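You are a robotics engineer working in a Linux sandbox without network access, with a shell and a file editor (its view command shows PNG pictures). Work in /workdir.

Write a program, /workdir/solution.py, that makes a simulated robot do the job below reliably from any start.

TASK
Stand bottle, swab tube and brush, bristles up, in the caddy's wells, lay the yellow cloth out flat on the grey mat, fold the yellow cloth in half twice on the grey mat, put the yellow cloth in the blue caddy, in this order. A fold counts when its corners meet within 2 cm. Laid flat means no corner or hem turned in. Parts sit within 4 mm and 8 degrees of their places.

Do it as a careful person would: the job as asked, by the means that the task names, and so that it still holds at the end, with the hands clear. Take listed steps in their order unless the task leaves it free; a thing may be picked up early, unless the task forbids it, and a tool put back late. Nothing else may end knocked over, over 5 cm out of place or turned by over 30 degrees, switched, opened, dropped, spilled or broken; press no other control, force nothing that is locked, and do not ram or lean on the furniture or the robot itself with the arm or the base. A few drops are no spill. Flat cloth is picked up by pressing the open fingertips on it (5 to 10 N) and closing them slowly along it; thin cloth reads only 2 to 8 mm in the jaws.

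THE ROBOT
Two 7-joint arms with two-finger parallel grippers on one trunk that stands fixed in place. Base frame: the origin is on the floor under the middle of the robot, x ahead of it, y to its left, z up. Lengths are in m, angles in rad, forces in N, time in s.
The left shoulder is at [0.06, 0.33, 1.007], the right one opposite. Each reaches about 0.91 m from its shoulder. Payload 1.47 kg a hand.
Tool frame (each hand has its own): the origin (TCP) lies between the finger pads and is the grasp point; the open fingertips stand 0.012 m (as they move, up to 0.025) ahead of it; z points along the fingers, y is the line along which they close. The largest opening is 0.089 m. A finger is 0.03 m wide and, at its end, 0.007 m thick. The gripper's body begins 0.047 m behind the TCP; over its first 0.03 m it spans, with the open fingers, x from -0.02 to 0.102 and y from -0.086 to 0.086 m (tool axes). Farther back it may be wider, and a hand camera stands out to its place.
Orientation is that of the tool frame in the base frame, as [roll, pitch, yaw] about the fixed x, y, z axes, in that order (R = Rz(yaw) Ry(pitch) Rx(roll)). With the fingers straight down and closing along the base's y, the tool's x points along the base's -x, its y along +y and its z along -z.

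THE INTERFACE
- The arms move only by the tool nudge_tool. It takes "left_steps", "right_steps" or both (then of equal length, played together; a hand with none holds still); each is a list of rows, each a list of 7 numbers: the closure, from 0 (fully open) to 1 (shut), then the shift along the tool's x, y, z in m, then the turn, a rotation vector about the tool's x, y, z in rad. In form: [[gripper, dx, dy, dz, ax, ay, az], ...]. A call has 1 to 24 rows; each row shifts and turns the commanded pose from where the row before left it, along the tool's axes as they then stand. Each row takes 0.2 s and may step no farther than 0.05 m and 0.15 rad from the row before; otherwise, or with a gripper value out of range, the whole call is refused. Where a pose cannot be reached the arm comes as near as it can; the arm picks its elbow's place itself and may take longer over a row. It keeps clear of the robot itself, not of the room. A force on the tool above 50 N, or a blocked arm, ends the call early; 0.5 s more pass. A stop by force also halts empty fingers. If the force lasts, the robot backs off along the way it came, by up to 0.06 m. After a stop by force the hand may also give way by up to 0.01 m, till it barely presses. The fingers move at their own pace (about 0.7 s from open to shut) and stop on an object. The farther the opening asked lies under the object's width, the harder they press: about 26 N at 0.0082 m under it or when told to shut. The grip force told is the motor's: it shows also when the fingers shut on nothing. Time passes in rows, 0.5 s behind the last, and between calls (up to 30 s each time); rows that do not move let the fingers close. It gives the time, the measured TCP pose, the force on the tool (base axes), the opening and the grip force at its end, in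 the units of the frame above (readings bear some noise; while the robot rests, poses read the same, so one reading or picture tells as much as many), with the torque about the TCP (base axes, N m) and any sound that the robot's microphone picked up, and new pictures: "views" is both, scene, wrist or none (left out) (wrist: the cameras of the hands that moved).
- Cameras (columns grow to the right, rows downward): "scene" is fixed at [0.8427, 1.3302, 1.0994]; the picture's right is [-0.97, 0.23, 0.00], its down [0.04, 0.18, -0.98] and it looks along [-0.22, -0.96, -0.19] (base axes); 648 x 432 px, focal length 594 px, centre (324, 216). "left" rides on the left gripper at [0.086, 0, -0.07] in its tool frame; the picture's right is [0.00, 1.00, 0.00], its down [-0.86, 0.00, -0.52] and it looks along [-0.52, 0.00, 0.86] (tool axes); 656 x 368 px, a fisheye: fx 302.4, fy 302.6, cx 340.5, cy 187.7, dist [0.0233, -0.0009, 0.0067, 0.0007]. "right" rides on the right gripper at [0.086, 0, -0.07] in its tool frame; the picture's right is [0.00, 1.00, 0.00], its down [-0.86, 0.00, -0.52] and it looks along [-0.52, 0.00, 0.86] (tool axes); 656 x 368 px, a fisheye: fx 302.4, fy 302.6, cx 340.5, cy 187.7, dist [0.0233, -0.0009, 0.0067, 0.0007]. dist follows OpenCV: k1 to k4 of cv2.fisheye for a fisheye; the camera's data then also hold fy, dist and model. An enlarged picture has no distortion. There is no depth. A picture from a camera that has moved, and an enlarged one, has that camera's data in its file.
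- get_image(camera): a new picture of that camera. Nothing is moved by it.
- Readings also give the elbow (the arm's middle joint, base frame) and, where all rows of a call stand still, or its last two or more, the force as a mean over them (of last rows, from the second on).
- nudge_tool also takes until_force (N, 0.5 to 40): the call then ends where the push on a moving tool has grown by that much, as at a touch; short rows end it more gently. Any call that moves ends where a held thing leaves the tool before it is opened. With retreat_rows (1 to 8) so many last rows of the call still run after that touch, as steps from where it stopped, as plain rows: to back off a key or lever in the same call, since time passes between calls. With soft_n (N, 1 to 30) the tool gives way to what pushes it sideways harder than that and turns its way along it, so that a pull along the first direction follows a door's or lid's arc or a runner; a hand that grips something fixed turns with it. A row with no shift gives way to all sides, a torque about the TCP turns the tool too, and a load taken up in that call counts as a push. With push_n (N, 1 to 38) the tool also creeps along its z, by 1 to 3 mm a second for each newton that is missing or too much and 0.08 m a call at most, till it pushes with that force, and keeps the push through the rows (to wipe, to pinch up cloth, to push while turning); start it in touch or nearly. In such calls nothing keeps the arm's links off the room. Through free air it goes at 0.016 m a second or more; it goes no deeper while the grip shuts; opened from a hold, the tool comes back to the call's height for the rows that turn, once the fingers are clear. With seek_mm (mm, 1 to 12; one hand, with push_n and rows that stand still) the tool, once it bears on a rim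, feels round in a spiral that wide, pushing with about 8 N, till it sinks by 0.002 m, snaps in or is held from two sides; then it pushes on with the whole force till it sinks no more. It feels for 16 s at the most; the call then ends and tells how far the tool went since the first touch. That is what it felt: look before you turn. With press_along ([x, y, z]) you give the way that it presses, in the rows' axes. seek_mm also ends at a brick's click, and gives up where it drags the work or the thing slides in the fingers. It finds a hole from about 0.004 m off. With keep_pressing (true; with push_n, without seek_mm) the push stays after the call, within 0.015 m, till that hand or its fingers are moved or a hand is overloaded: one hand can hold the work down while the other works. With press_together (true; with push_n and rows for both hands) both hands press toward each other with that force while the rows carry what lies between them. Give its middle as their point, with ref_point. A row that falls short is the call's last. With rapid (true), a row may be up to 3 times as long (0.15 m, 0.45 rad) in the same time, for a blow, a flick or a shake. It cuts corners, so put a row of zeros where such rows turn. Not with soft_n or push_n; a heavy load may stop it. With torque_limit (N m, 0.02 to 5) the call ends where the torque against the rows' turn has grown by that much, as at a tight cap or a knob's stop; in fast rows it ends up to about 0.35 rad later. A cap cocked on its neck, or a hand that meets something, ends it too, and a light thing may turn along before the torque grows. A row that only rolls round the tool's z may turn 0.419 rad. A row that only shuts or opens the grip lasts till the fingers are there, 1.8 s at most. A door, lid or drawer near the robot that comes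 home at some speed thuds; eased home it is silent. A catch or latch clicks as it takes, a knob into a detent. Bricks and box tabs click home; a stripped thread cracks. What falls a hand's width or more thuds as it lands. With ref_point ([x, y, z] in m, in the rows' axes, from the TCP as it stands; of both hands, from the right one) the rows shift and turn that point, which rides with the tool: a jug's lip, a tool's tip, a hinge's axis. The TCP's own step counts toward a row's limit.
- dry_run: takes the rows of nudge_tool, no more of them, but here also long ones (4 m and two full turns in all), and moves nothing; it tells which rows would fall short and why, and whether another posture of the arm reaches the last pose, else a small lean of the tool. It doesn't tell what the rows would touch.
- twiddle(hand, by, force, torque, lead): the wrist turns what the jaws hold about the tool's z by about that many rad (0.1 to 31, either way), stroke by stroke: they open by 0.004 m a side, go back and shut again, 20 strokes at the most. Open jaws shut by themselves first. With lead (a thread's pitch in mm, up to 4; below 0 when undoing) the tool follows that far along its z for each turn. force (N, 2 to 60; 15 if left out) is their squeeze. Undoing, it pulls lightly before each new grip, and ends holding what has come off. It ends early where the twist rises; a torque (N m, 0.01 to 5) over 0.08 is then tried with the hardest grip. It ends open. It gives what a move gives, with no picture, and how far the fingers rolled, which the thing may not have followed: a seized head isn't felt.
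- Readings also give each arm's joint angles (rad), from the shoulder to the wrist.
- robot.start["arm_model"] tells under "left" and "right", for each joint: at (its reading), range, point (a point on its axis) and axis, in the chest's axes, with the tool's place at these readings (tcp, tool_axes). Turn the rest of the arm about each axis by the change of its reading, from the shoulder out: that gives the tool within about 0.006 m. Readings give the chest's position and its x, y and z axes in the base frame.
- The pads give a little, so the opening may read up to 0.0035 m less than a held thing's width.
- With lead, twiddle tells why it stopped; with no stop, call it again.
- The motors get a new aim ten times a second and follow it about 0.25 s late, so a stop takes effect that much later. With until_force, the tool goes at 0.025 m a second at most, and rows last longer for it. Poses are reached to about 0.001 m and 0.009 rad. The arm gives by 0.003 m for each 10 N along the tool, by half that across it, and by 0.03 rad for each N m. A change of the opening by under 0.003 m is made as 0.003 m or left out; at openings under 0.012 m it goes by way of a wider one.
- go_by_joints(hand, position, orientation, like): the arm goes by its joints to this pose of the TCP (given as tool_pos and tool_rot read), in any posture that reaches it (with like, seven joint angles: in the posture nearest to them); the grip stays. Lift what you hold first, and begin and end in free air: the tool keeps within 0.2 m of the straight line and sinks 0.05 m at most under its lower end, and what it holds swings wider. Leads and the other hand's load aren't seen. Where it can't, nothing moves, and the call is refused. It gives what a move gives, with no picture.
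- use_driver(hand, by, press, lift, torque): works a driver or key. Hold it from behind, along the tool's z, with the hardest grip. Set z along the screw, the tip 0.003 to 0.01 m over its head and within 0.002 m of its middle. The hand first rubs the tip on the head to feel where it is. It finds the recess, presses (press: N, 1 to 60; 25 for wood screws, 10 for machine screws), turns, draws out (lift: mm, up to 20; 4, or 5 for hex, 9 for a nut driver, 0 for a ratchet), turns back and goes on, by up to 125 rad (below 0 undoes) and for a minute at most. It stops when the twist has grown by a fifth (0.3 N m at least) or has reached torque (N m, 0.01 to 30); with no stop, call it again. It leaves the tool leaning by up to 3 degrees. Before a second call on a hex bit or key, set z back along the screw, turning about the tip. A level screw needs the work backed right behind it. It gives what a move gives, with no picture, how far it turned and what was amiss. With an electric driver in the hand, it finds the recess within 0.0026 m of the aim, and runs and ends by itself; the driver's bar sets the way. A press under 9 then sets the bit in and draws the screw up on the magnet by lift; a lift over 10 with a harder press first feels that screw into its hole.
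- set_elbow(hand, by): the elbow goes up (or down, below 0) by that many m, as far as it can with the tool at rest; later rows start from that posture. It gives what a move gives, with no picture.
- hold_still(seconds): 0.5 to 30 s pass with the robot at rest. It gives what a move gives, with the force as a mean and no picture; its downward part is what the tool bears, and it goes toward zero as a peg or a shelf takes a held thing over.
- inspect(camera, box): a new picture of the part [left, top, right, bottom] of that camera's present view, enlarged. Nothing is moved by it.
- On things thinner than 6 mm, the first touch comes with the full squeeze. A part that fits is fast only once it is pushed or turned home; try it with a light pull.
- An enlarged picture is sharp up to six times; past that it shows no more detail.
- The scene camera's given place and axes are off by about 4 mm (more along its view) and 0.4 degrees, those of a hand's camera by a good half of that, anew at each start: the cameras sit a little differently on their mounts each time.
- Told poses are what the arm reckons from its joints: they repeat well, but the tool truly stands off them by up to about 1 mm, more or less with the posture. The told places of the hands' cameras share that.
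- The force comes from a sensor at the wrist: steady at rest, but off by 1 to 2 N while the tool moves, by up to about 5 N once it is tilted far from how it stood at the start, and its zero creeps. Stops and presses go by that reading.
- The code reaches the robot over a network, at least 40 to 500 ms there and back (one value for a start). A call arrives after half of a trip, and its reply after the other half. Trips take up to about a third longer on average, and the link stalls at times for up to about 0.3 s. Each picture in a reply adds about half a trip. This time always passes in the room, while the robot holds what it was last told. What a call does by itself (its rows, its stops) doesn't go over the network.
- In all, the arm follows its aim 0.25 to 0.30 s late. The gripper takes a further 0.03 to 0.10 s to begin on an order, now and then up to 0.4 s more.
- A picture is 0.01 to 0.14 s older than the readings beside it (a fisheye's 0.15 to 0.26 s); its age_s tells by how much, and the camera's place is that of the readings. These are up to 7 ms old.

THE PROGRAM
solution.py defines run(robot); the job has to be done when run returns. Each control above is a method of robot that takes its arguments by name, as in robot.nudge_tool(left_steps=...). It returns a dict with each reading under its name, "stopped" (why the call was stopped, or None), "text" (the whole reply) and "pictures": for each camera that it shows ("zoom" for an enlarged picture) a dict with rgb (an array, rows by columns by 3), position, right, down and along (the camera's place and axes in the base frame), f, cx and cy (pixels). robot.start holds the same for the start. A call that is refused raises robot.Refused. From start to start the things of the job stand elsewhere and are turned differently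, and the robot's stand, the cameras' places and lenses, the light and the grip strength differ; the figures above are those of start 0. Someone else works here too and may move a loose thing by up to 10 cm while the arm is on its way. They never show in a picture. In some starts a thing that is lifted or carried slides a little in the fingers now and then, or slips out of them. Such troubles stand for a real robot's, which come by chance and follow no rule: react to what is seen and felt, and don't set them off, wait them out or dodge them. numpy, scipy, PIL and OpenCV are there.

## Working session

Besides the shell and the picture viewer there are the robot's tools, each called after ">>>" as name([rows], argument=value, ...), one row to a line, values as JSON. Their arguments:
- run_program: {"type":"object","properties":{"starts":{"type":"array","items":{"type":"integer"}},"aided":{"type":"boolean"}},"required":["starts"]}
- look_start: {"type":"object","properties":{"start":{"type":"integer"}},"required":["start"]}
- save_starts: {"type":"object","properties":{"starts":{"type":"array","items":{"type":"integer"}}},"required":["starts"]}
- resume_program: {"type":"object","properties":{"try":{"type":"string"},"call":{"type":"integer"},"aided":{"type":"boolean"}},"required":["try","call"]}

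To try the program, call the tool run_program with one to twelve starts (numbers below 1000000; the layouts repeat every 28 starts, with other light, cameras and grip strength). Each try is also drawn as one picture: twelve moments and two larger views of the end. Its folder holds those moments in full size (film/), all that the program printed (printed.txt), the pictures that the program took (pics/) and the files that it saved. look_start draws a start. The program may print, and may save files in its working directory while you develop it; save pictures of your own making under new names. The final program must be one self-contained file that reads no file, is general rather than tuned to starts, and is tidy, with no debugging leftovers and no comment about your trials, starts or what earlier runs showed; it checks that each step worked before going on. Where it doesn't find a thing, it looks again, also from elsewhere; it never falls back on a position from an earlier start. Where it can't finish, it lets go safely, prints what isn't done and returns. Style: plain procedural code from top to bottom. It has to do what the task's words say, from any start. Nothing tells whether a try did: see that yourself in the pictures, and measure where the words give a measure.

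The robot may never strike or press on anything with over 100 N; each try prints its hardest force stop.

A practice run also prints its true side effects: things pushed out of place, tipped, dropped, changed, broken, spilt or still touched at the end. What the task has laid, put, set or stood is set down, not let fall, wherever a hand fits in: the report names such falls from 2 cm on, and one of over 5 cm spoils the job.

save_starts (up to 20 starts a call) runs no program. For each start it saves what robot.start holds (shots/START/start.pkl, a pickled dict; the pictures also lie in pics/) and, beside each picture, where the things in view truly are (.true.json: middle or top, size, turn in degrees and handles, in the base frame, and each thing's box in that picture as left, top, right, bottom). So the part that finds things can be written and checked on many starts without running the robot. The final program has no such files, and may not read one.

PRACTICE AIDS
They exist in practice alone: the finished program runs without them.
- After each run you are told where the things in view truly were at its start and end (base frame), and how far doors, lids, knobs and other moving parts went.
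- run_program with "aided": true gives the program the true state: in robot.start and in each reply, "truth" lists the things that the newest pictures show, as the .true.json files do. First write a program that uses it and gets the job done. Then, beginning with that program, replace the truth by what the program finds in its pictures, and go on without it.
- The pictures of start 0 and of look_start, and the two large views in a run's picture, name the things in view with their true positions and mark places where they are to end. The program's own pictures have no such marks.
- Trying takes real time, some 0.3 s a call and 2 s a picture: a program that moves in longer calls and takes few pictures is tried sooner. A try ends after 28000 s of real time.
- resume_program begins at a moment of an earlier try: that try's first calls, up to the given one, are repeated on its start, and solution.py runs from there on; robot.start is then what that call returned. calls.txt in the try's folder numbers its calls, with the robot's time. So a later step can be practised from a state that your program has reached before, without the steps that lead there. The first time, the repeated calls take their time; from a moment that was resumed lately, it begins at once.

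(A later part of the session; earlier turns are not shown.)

>>> run_program(starts=[1,2,3,5,8,18,25,26], aided=true)

```text
start 1: the program crashed; ended at 298 s after 196 calls; force stops 0; side effects: none; picture: runs/009_start1/film.png
truly, at the start (base frame, m): flux cleaner bottle middle [0.534, 0.335, 0.79], turned 116.0 degrees; swab tube middle [0.517, 0.615, 0.784], turned 92.0 degrees; flux brush middle [0.568, 0.497, 0.747], turned 179.0 degrees; yellow cloth middle [0.766, 0.458, 0.759], its own corners [[0.808, 0.498, 0.741], [0.788, 0.351, 0.741], [0.794, 0.365, 0.743], [0.644, 0.544, 0.741]], 33% lying open; grey mat top [0.71, 0.13, 0.742], turned -90.0 degrees; blue caddy top [0.647, -0.19, 0.744], turned -90.0 degrees; blue caddy middle [0.675, -0.19, 0.76], turned -90.0 degrees
truly, at the end (base frame, m): flux cleaner bottle middle [0.781, -0.128, 0.794], turned 68.0 degrees; swab tube middle [0.782, -0.197, 0.788], turned 8.0 degrees; flux brush middle [0.602, 0.045, 0.749], turned 99.0 degrees; yellow cloth middle [0.766, 0.458, 0.759], its own corners [[0.808, 0.498, 0.741], [0.788, 0.351, 0.741], [0.794, 0.365, 0.743], [0.644, 0.544, 0.741]], 33% lying open; grey mat top [0.71, 0.13, 0.742], turned -90.0 degrees; blue caddy top [0.646, -0.19, 0.744], turned -90.0 degrees; blue caddy middle [0.674, -0.19, 0.76], turned -90.0 degrees
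Traceback (most recent call last):
  File "solution.py", line 961, in run
    put_away(name); show('done '+name); print(_tm.time()-t0)
    ~~~~~~~~^^^^^^
  File "solution.py", line 904, in put_away
    raise Trouble(f"the {name} did not go into its well")
<run_path>.Trouble: the brush did not go into its well

start 2: the program crashed; ended at 336 s after 204 calls; force stops 0; side effects: none; picture: runs/009_start2/film.png
truly, at the start (base frame, m): flux cleaner bottle middle [0.576, 0.331, 0.79], turned -107.0 degrees; swab tube middle [0.517, 0.233, 0.784], turned -88.0 degrees; flux brush middle [0.563, 0.466, 0.747], turned 175.0 degrees; yellow cloth middle [0.773, 0.434, 0.76], its own corners [[0.787, 0.468, 0.741], [0.857, 0.396, 0.769], [0.834, 0.377, 0.784], [0.643, 0.454, 0.741]], 28% lying open; grey mat top [0.71, 0.08, 0.742], turned -90.0 degrees; blue caddy top [0.647, -0.24, 0.744], turned -90.0 degrees; blue caddy middle [0.675, -0.24, 0.76], turned -90.0 degrees
truly, at the end (base frame, m): flux cleaner bottle middle [0.783, -0.178, 0.794], turned -158.0 degrees; swab tube middle [0.783, -0.248, 0.788], turned -132.0 degrees; flux brush middle [0.6, -0.005, 0.749], turned -85.0 degrees; yellow cloth middle [0.773, 0.434, 0.76], its own corners [[0.787, 0.468, 0.741], [0.857, 0.396, 0.769], [0.834, 0.377, 0.784], [0.643, 0.454, 0.741]], 28% lying open; grey mat top [0.71, 0.08, 0.742], turned -90.0 degrees; blue caddy top [0.647, -0.24, 0.744], turned -90.0 degrees; blue caddy middle [0.675, -0.24, 0.76], turned -90.0 degrees
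Traceback (most recent call last):
  File "solution.py", line 961, in run
    put_away(name); show('done '+name); print(_tm.time()-t0)
    ~~~~~~~~^^^^^^
  File "solution.py", line 904, in put_away
    raise Trouble(f"the {name} did not go into its well")
<run_path>.Trouble: the brush did not go into its well

start 3: the program crashed; ended at 353 s after 210 calls; force stops 0; side effects: none; picture: runs/009_start3/film.png
truly, at the start (base frame, m): flux cleaner bottle middle [0.563, 0.304, 0.79], turned -87.0 degrees; swab tube middle [0.536, 0.381, 0.784], turned -85.0 degrees; flux brush middle [0.551, 0.483, 0.747], turned 177.0 degrees; yellow cloth middle [0.779, 0.399, 0.758], its own corners [[0.813, 0.425, 0.741], [0.849, 0.359, 0.76], [0.834, 0.333, 0.768], [0.655, 0.467, 0.741]], 29% lying open; grey mat top [0.71, 0.08, 0.742], turned -90.0 degrees; blue caddy top [0.647, -0.24, 0.744], turned -90.0 degrees; blue caddy middle [0.675, -0.24, 0.76], turned -90.0 degrees
truly, at the end (base frame, m): flux cleaner bottle middle [0.783, -0.179, 0.794], turned -124.0 degrees; swab tube middle [0.783, -0.248, 0.788], turned -148.0 degrees; flux brush middle [0.6, -0.01, 0.749], turned -85.0 degrees; yellow cloth middle [0.779, 0.399, 0.758], its own corners [[0.813, 0.425, 0.741], [0.849, 0.359, 0.76], [0.834, 0.333, 0.768], [0.655, 0.467, 0.741]], 29% lying open; grey mat top [0.71, 0.08, 0.742], turned -90.0 degrees; blue caddy top [0.647, -0.24, 0.744], turned -90.0 degrees; blue caddy middle [0.675, -0.24, 0.76], turned -90.0 degrees
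Traceback (most recent call last):
  File "solution.py", line 961, in run
    put_away(name); show('done '+name); print(_tm.time()-t0)
    ~~~~~~~~^^^^^^
  File "solution.py", line 904, in put_away
    raise Trouble(f"the {name} did not go into its well")
<run_path>.Trouble: the brush did not go into its well

start 5: the program crashed; ended at 319 s after 203 calls; force stops 0; side effects: none; picture: runs/009_start5/film.png
truly, at the start (base frame, m): flux cleaner bottle middle [0.588, 0.319, 0.79], turned -92.0 degrees; swab tube middle [0.53, 0.367, 0.784], turned 91.0 degrees; flux brush middle [0.529, 0.479, 0.747], turned 174.0 degrees; yellow cloth middle [0.767, 0.403, 0.759], its own corners [[0.784, 0.443, 0.741], [0.841, 0.381, 0.757], [0.837, 0.345, 0.767], [0.653, 0.42, 0.741]], 29% lying open; grey mat top [0.71, 0.08, 0.742], turned -90.0 degrees; blue caddy top [0.647, -0.24, 0.744], turned -90.0 degrees; blue caddy middle [0.675, -0.24, 0.76], turned -90.0 degrees
truly, at the end (base frame, m): flux cleaner bottle middle [0.784, -0.177, 0.794], turned -141.0 degrees; swab tube middle [0.782, -0.248, 0.788], turned 30.0 degrees; flux brush middle [0.603, -0.012, 0.749], turned -85.0 degrees; yellow cloth middle [0.767, 0.403, 0.759], its own corners [[0.784, 0.443, 0.741], [0.841, 0.381, 0.757], [0.837, 0.345, 0.767], [0.653, 0.42, 0.741]], 29% lying open; grey mat top [0.71, 0.08, 0.742], turned -90.0 degrees; blue caddy top [0.647, -0.24, 0.744], turned -90.0 degrees; blue caddy middle [0.675, -0.24, 0.76], turned -90.0 degrees
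Traceback (most recent call last):
  File "solution.py", line 961, in run
    put_away(name); show('done '+name); print(_tm.time()-t0)
    ~~~~~~~~^^^^^^
  File "solution.py", line 904, in put_away
    raise Trouble(f"the {name} did not go into its well")
<run_path>.Trouble: the brush did not go into its well

start 8: the program crashed; ended at 248 s after 138 calls; force stops 0; side effects: none; picture: runs/009_start8/film.png
truly, at the start (base frame, m): flux cleaner bottle middle [0.679, 0.583, 0.79], turned -114.0 degrees; swab tube middle [0.56, 0.33, 0.784], turned -42.0 degrees; flux brush middle [0.547, 0.489, 0.747], turned -162.0 degrees; yellow cloth middle [0.743, 0.467, 0.757], its own corners [[0.761, 0.498, 0.741], [0.82, 0.436, 0.741], [0.807, 0.422, 0.772], [0.604, 0.513, 0.741]], 30% lying open; grey mat top [0.71, 0.13, 0.742], turned -90.0 degrees; blue caddy top [0.647, -0.19, 0.744], turned -90.0 degrees; blue caddy middle [0.675, -0.19, 0.76], turned -90.0 degrees
truly, at the end (base frame, m): flux cleaner bottle middle [0.594, 0.039, 0.761], turned -82.0 degrees; swab tube middle [0.56, 0.33, 0.784], turned -42.0 degrees; flux brush middle [0.547, 0.489, 0.747], turned -162.0 degrees; yellow cloth middle [0.743, 0.467, 0.757], its own corners [[0.761, 0.498, 0.741], [0.82, 0.436, 0.741], [0.807, 0.422, 0.772], [0.604, 0.513, 0.741]], 30% lying open; grey mat top [0.71, 0.13, 0.742], turned -90.0 degrees; blue caddy top [0.647, -0.19, 0.744], turned -90.0 degrees; blue caddy middle [0.675, -0.19, 0.76], turned -90.0 degrees
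Traceback (most recent call last):
  File "solution.py", line 961, in run
    put_away(name); show('done '+name); print(_tm.time()-t0)
    ~~~~~~~~^^^^^^
  File "solution.py", line 904, in put_away
    raise Trouble(f"the {name} did not go into its well")
<run_path>.Trouble: the bottle did not go into its well

start 18: the program crashed; ended at 401 s after 214 calls; force stops 0; side effects: none; picture: runs/009_start18/film.png
truly, at the start (base frame, m): flux cleaner bottle middle [0.556, 0.297, 0.79], turned -89.0 degrees; swab tube middle [0.547, 0.369, 0.784], turned -97.0 degrees; flux brush middle [0.661, 0.536, 0.747], turned 154.0 degrees; yellow cloth middle [0.791, 0.41, 0.757], its own corners [[0.809, 0.454, 0.741], [0.878, 0.397, 0.741], [0.861, 0.352, 0.76], [0.651, 0.439, 0.741]], 30% lying open; grey mat top [0.71, 0.08, 0.742], turned -90.0 degrees; blue caddy top [0.647, -0.24, 0.744], turned -90.0 degrees; blue caddy middle [0.675, -0.24, 0.76], turned -90.0 degrees
truly, at the end (base frame, m): flux cleaner bottle middle [0.784, -0.179, 0.794], turned -102.0 degrees; swab tube middle [0.782, -0.249, 0.788], turned -165.0 degrees; flux brush middle [0.6, -0.009, 0.749], turned -85.0 degrees; yellow cloth middle [0.791, 0.41, 0.757], its own corners [[0.809, 0.454, 0.741], [0.878, 0.397, 0.741], [0.861, 0.352, 0.76], [0.651, 0.439, 0.741]], 30% lying open; grey mat top [0.71, 0.08, 0.742], turned -90.0 degrees; blue caddy top [0.647, -0.24, 0.744], turned -90.0 degrees; blue caddy middle [0.675, -0.24, 0.76], turned -90.0 degrees
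Traceback (most recent call last):
  File "solution.py", line 961, in run
    put_away(name); show('done '+name); print(_tm.time()-t0)
    ~~~~~~~~^^^^^^
  File "solution.py", line 904, in put_away
    raise Trouble(f"the {name} did not go into its well")
<run_path>.Trouble: the brush did not go into its well

start 25: the program crashed; ended at 235 s after 128 calls; force stops 0; side effects: none; picture: runs/009_start25/film.png
truly, at the start (base frame, m): flux cleaner bottle middle [0.532, 0.28, 0.791], turned 68.0 degrees; swab tube middle [0.58, 0.344, 0.784], turned 62.0 degrees; flux brush middle [0.567, 0.467, 0.747], turned 174.0 degrees; yellow cloth middle [0.749, 0.443, 0.756], its own corners [[0.778, 0.458, 0.743], [0.824, 0.393, 0.749], [0.794, 0.364, 0.777], [0.623, 0.519, 0.741]], 33% lying open; grey mat top [0.71, 0.08, 0.742], turned -90.0 degrees; blue caddy top [0.647, -0.24, 0.744], turned -90.0 degrees; blue caddy middle [0.675, -0.24, 0.76], turned -90.0 degrees
truly, at the end (base frame, m): flux cleaner bottle middle [0.79, -0.179, 0.794], turned 25.0 degrees; swab tube middle [0.725, -0.198, 0.757], turned 6.0 degrees; flux brush middle [0.567, 0.467, 0.747], turned 174.0 degrees; yellow cloth middle [0.749, 0.443, 0.756], its own corners [[0.778, 0.458, 0.743], [0.824, 0.393, 0.749], [0.794, 0.364, 0.777], [0.623, 0.519, 0.741]], 33% lying open; grey mat top [0.71, 0.08, 0.742], turned -90.0 degrees; blue caddy top [0.652, -0.237, 0.744], turned -91.0 degrees; blue caddy middle [0.68, -0.238, 0.76], turned -91.0 degrees
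Traceback (most recent call last):
  File "solution.py", line 961, in run
    put_away(name); show('done '+name); print(_tm.time()-t0)
    ~~~~~~~~^^^^^^
  File "solution.py", line 904, in put_away
    raise Trouble(f"the {name} did not go into its well")
<run_path>.Trouble: the swab tube did not go into its well

start 26: the program crashed; ended at 341 s after 203 calls; force stops 0; side effects: none; picture: runs/009_start26/film.png
truly, at the start (base frame, m): flux cleaner bottle middle [0.568, 0.313, 0.79], turned 82.0 degrees; swab tube middle [0.747, 0.508, 0.784], turned -48.0 degrees; flux brush middle [0.543, 0.429, 0.747], turned -174.0 degrees; yellow cloth middle [0.723, 0.397, 0.756], its own corners [[0.773, 0.429, 0.741], [0.76, 0.319, 0.748], [0.754, 0.293, 0.741], [0.608, 0.445, 0.741]], 36% lying open; grey mat top [0.71, 0.08, 0.742], turned -90.0 degrees; blue caddy top [0.647, -0.24, 0.744], turned -90.0 degrees
truly, at the end (base frame, m): flux cleaner bottle middle [0.782, -0.179, 0.794], turned 33.0 degrees; swab tube middle [0.783, -0.249, 0.788], turned -119.0 degrees; flux brush middle [0.602, -0.006, 0.749], turned -85.0 degrees; yellow cloth middle [0.723, 0.397, 0.756], its own corners [[0.773, 0.429, 0.741], [0.76, 0.319, 0.748], [0.754, 0.293, 0.741], [0.608, 0.445, 0.741]], 36% lying open; grey mat top [0.71, 0.08, 0.742], turned -90.0 degrees; blue caddy top [0.647, -0.241, 0.744], turned -90.0 degrees; blue caddy middle [0.675, -0.241, 0.76], turned -90.0 degrees
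Traceback (most recent call last):
  File "solution.py", line 961, in run
    put_away(name); show('done '+name); print(_tm.time()-t0)
    ~~~~~~~~^^^^^^
  File "solution.py", line 904, in put_away
    raise Trouble(f"the {name} did not go into its well")
<run_path>.Trouble: the brush did not go into its well
```

```bash
cd /workdir && ls && ls runs | tail -20 && wc -l src/*.py tools/*.py && cat src/base.py
```

```text
out
pics
runs
shots
solution.py
src
start0
tools
003_start0
004_start7
005_start7
006_start7
007_start10
007_start2
007_start25
007_start4
008_start0
008_start10
008_start25
008_start4
009_start1
009_start18
009_start2
009_start25
009_start26
009_start3
009_start5
009_start8
  307 src/base.py
  162 src/bench.py
   34 src/dev.py
   26 src/e1.py
   24 src/e2.py
   16 src/e3.py
   17 src/e4.py
    8 src/e5.py
  443 src/items.py
    9 tools/build.py
   38 tools/geo.py
   27 tools/kin.py
   15 tools/mont.py
   24 tools/off.py
   10 tools/summ.py
 1160 total
"""Stand bottle, swab tube and brush in the caddy, then spread, fold and put away the yellow cloth."""
import cv2
import numpy as np
from scipy import ndimage, optimize
from scipy.spatial.transform import Rotation as Rot

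HANDS = ("left", "right")
SHOULDER = {"left": np.array([0.06, 0.33, 1.007]), "right": np.array([0.06, -0.33, 1.007])}
UP = np.array([0.0, 0.0, 1.0])
OPEN = 0.089
CAMERA = np.array([0.086, 0.0, -0.07])  # a hand camera's place in its tool frame
LOOK_TILT = 0.545  # the tool's lean at which its camera looks straight down

NOW = {}  # the newest readings
GRIP = {}  # the closure last asked of each hand
RIG = {}  # the robot and what has been measured of its cameras
WORLD = {}  # what has been measured of the bench


class Trouble(Exception):
    """A step cannot be finished."""


# ---------------------------------------------------------------- geometry

def vec(*parts):
    return np.hstack(parts).astype(float)


def norm(v):
    return float(np.linalg.norm(v))


def unit(v):
    return np.asarray(v, float) / max(norm(v), 1e-9)


def toward(angle):
    return np.array([np.cos(angle), np.sin(angle)])


def bearing(v):
    return float(np.arctan2(v[1], v[0]))


def wrap(angle):
    return (angle + np.pi) % (2 * np.pi) - np.pi


def cross(a, b):
    return a[..., 0] * b[..., 1] - a[..., 1] * b[..., 0]


def rotv(v):
    return Rot.from_rotvec(v).as_matrix()


def lean(heading, tilt):
    """Tool axes with the camera toward heading, the fingers leaning that way by tilt and closing level."""
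    return rotv([0, 0, heading]) @ rotv([0, -tilt, 0]) @ np.diag([1.0, -1.0, -1.0])


def outward(hand, xy):
    return bearing(np.asarray(xy)[:2] - SHOULDER[hand][:2])


def spare_reach(hand, p, R):
    """How far the arm is from being stretched out at this tool pose."""
    back = p - 0.247 * R[:, 2] - SHOULDER[hand]
    wrist = back - 0.076 * unit(np.cross(R[:, 2], np.cross(UP, vec(unit(back[:2]), 0))))
    return 0.649 - norm(wrist)


def tip_ahead(opening):
    """How far the fingertips stand ahead of the TCP."""
    return float(np.interp(opening, [0, 0.022, 0.045, 0.067, OPEN], [0.0246, 0.025, 0.0236, 0.0195, 0.0123]))


def tip_drop(R, opening):
    """How far the fingertips' lowest corner lies under the TCP."""
    return -R[2, 2] * tip_ahead(opening) + 0.015 * abs(R[2, 0])


def closure(opening):
    return 1 - opening / OPEN


def gap_to_segment(p, a, b):
    t = np.clip((p - a) @ (b - a) / max((b - a) @ (b - a), 1e-12), 0, 1)
    return np.linalg.norm(p - a - np.multiply.outer(t, b - a), axis=-1)


# ---------------------------------------------------------------- motion

def call(name, **args):
    reply = getattr(RIG["robot"], name)(**args)
    NOW.update(reply)
    return reply


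def pose(hand):
    return vec(NOW[hand + "_tool_pos"]), Rot.from_euler("xyz", NOW[hand + "_tool_rot"]).as_matrix()


def width(hand):
    return NOW[hand + "_gripper_width"]


def play(rows, **options):
    """Play rows for one or both hands; returns why they were stopped, or None."""
    total = len(next(iter(rows.values())))
    size = int(np.ceil(total / np.ceil(total / 24)))
    for k in range(0, total, size):
        part = {h + "_steps": np.array(rows[h][k:k + size], float).tolist() for h in rows}
        if call("nudge_tool", **part, **options)["stopped"]:
            break
    return NOW["stopped"]


def move(paths, step=0.045, turn=0.14, rest=0, **options):
    """Follow paths, hand -> [(position, axes), ...]; two hands pass their n-th poses together."""
    at = {h: pose(h) for h in paths}
    rows = {h: [] for h in paths}
    for k in range(max(len(path) for path in paths.values())):
        goal = {h: path[min(k, len(path) - 1)] for h, path in paths.items()}
        spin = {h: Rot.from_matrix(at[h][1].T @ goal[h][1]).as_rotvec() for h in paths}
        n = int(max(max(norm(goal[h][0] - at[h][0]) / step, norm(spin[h]) / turn) for h in paths)) + 1
        for h in paths:
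            p, R = at[h]
            for _ in range(n):
                rows[h].append([GRIP[h], *(R.T @ (goal[h][0] - p) / n), *(spin[h] / n)])
                R = R @ rotv(spin[h] / n)
            at[h] = goal[h]
    for h in paths:
        rows[h] += [[GRIP[h], 0, 0, 0, 0, 0, 0]] * rest
    return play(rows, **options)


def go(hand, p, R=None, **options):
    return move({hand: [(p, pose(hand)[1] if R is None else R)]}, **options)


def shift(hand, by, **options):
    return go(hand, pose(hand)[0] + by, **options)


def jaws(hands, to, rows=1, **options):
    """Bring the closure of one hand, or of several, to a value in so many rows."""
    steps = {}
    for h in [hands] if isinstance(hands, str) else hands:
        steps[h] = [[g, 0, 0, 0, 0, 0, 0] for g in np.linspace(GRIP[h], to, rows + 1)[1:]]
        GRIP[h] = to
    return play(steps, **options)


def travel(hand, p, R, over=0.17, **options):
    """Go to a pose by a way that keeps the TCP so far over the bench between its ends."""
    p0, R0 = pose(hand)
    z = WORLD["table"] + over
    way = [(vec(p0[:2], z), R0)] if p0[2] < z - 0.005 else []
    a0, a1 = (wrap(bearing(-np.cross(UP, -T[:, 1])) - outward(hand, q)) for q, T in ((p0, R0), (p, R)))
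    high = vec(p[:2], max(p[2], z))
    if abs(a1 - a0) > 2.6:
        mid = (high + vec(p0[:2], max(p0[2], z))) / 2
        way.append((mid, lean(outward(hand, mid) + (a0 + a1) / 2, 0.2)))
    way.append((high, R))
    if p[2] < z:
        way.append((p, R))
    return move({hand: way}, **options)


def unwind(hand, p, R):
    """Go to a pose by the joints, into the plain posture: elbow up, wrist untwisted."""
    sign = RIG["robot"].start["arm_model"][hand]["axis"][0][2]
    like = [sign * outward(hand, p), 0.1, 0.0, 2.0, 0.0, 0.5, 0.0]
    call("go_by_joints", hand=hand, position=p.tolist(), orientation=Rot.from_matrix(R).as_euler("xyz").tolist(), like=like)


def view_pose(hand, xy, height, heading=None):
    """The tool pose that puts the hand's camera so high over xy, or as near as the arm reaches."""
    R = lean(outward(hand, xy) if heading is None else heading, LOOK_TILT)
    p = vec(xy[:2], WORLD["table"] + height) - R @ CAMERA
    while spare_reach(hand, p, R) < 0.015:
        p[:2] -= 0.005 * toward(outward(hand, p))
    return p, R


def park_pose(hand):
    xy = vec(0.50, 0.50 if hand == "left" else -0.36)
    return vec(xy, WORLD["table"] + 0.26), lean(0, LOOK_TILT)


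def park(hand):
    if norm(pose(hand)[0] - park_pose(hand)[0]) > 0.02:
        travel(hand, *park_pose(hand))


def other(hand):
    return "right" if hand == "left" else "left"


def make_room(hand, xy):
    """Send the other hand away if it is near where this one is going."""
    if gap_to_segment(pose(other(hand))[0][:2], pose(hand)[0][:2], xy[:2]) < 0.36:
        park(other(hand))


# ---------------------------------------------------------------- pictures

def picture(hand):
    """A picture from a hand at rest, with the measured error of its mount taken out."""
    cam = dict(call("get_image", camera=hand)["pictures"][hand], tool=pose(hand), opening=width(hand))
    return corrected(cam, RIG[hand])


def corrected(cam, error):
    """error: the camera's shift and turn in the tool frame and the share by which its focal length is off."""
    R = cam["tool"][1]
    turn = rotv(R @ error[3:6])
    out = dict(cam, position=cam["position"] + R @ error[:3], f=cam["f"] * (1 + error[6]), fy=cam["fy"] * (1 + error[6]))
    out.update({k: turn @ cam[k] for k in ("right", "down", "along")})
    return out


def look(hand, xy, height, heading=None):
    make_room(hand, xy)
    GRIP[hand] = 0.0
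    travel(hand, *view_pose(hand, xy, height, heading), over=min(0.17, height - 0.104), rest=2)
    return picture(hand)


def project(cam, points):
    d = np.asarray(points, float) - cam["position"]
    x, y, z = d @ cam["right"], d @ cam["down"], d @ cam["along"]
    r = np.hypot(x, y)
    a = np.arctan2(r, z)
    s = a * np.polyval([*cam["dist"][::-1], 1], a * a) / np.maximum(r, 1e-9)
    return np.stack([cam["cx"] + cam["f"] * x * s, cam["cy"] + cam["fy"] * y * s], -1)


def clear_view(cam):
    """The pixels that the hand's own fingers do not hide."""
    mask = np.ones(cam["rgb"].shape[:2], np.uint8)
    p, R = cam["tool"]
    half, tip = cam["opening"] / 2, tip_ahead(cam["opening"])
    for side in (-1, 1):
        for x, y0, y1, z0, z1 in ((0.018, -0.002, 0.012, tip - 0.03, tip + 0.003), (0.019, -0.002, 0.016, tip - 0.06, tip - 0.02),
                                  (0.022, -0.002, 0.04, tip - 0.09, tip - 0.045)):
            box = np.array([[a, side * (half + b), c] for a in (-x, x) for b in (y0, y1) for c in (z0, z1)])
            cv2.fillConvexPoly(mask, cv2.convexHull(project(cam, p + box @ R.T).astype(np.int32)), 0)
    v, u = np.indices(mask.shape)
    mask[np.hypot(u - cam["cx"], v - cam["cy"]) > 1.08 * cam["f"]] = 0
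    return mask


def balanced(cam):
    """The picture scaled so that the white bench reads about 1 in each colour."""
    rgb = cv2.GaussianBlur(cam["rgb"], (0, 0), 0.6).astype(np.float32)
    flat = rgb[::3, ::3].reshape(-1, 3)
    pale = flat[flat.min(1) > 0.68 * flat.max(1)]
    return rgb / pale[pale.sum(1) >= np.percentile(pale.sum(1), 85)].mean(0)


def top_view(cam, z, centre, half, res):
    """The picture as a map of the level plane at z: rows go along x, columns along y."""
    half = np.broadcast_to(half, 2)
    origin = np.asarray(centre)[:2] - half
    X, Y = np.meshgrid(*(origin[i] + res * np.arange(int(2 * half[i] / res) + 1) for i in range(2)), indexing="ij")
    uv = project(cam, np.dstack([X, Y, np.full_like(X, z)])).astype(np.float32)
    rgb = cv2.remap(balanced(cam), uv, None, cv2.INTER_LINEAR)
    seen = cv2.remap(clear_view(cam), uv, None, cv2.INTER_NEAREST) > 0
    return {"rgb": rgb, "seen": seen, "origin": origin, "res": res, "z": z, "eye": cam["position"]}


def places(view, mask):
    return view["origin"] + view["res"] * np.argwhere(mask)


def sample(view, layer, xy):
    index = np.moveaxis((np.asarray(xy) - view["origin"]) / view["res"], -1, 0)
    return ndimage.map_coordinates(np.asarray(layer, np.float32), index, order=1)


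def coloured(view, colour):
    hue, sat, val = cv2.split(cv2.cvtColor(view["rgb"], cv2.COLOR_RGB2HSV))
    mid, span, least = {"red": (0, 16, 0.4), "brown": (32, 16, 0.3), "yellow": (45, 17, 0.3), "cloth": (48, 8, 0.62),
                        "green": (135, 35, 0.25), "blue": (220, 22, 0.35)}[colour]
    return view["seen"] & (np.abs((hue - mid + 180) % 360 - 180) < span) & (sat > least) & (val > 0.1)


def patches(view, mask, least):
    """The connected parts of a mask that cover at least so many square metres, largest first."""
    labels, count = ndimage.label(mask)
    areas = np.bincount(labels.ravel(), minlength=count + 1)[1:] * view["res"] ** 2
    return [labels == k + 1 for k in np.argsort(-areas) if areas[k] >= least]


def opened(view, mask, size):
    n = 2 * int(size / view["res"] / 2) + 1
    return cv2.morphologyEx(mask.astype(np.uint8), cv2.MORPH_OPEN, cv2.getStructuringElement(cv2.MORPH_ELLIPSE, (n, n))) > 0


def box_of(points):
    """Middle, direction of the long side, length and breadth of the least rectangle round points."""
    c = cv2.boxPoints(cv2.minAreaRect((points * 1000).astype(np.float32))).astype(float) / 1000
    a, b = sorted((c[1] - c[0], c[2] - c[1]), key=norm, reverse=True)
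    return c.mean(0), unit(a), norm(a), norm(b)
```

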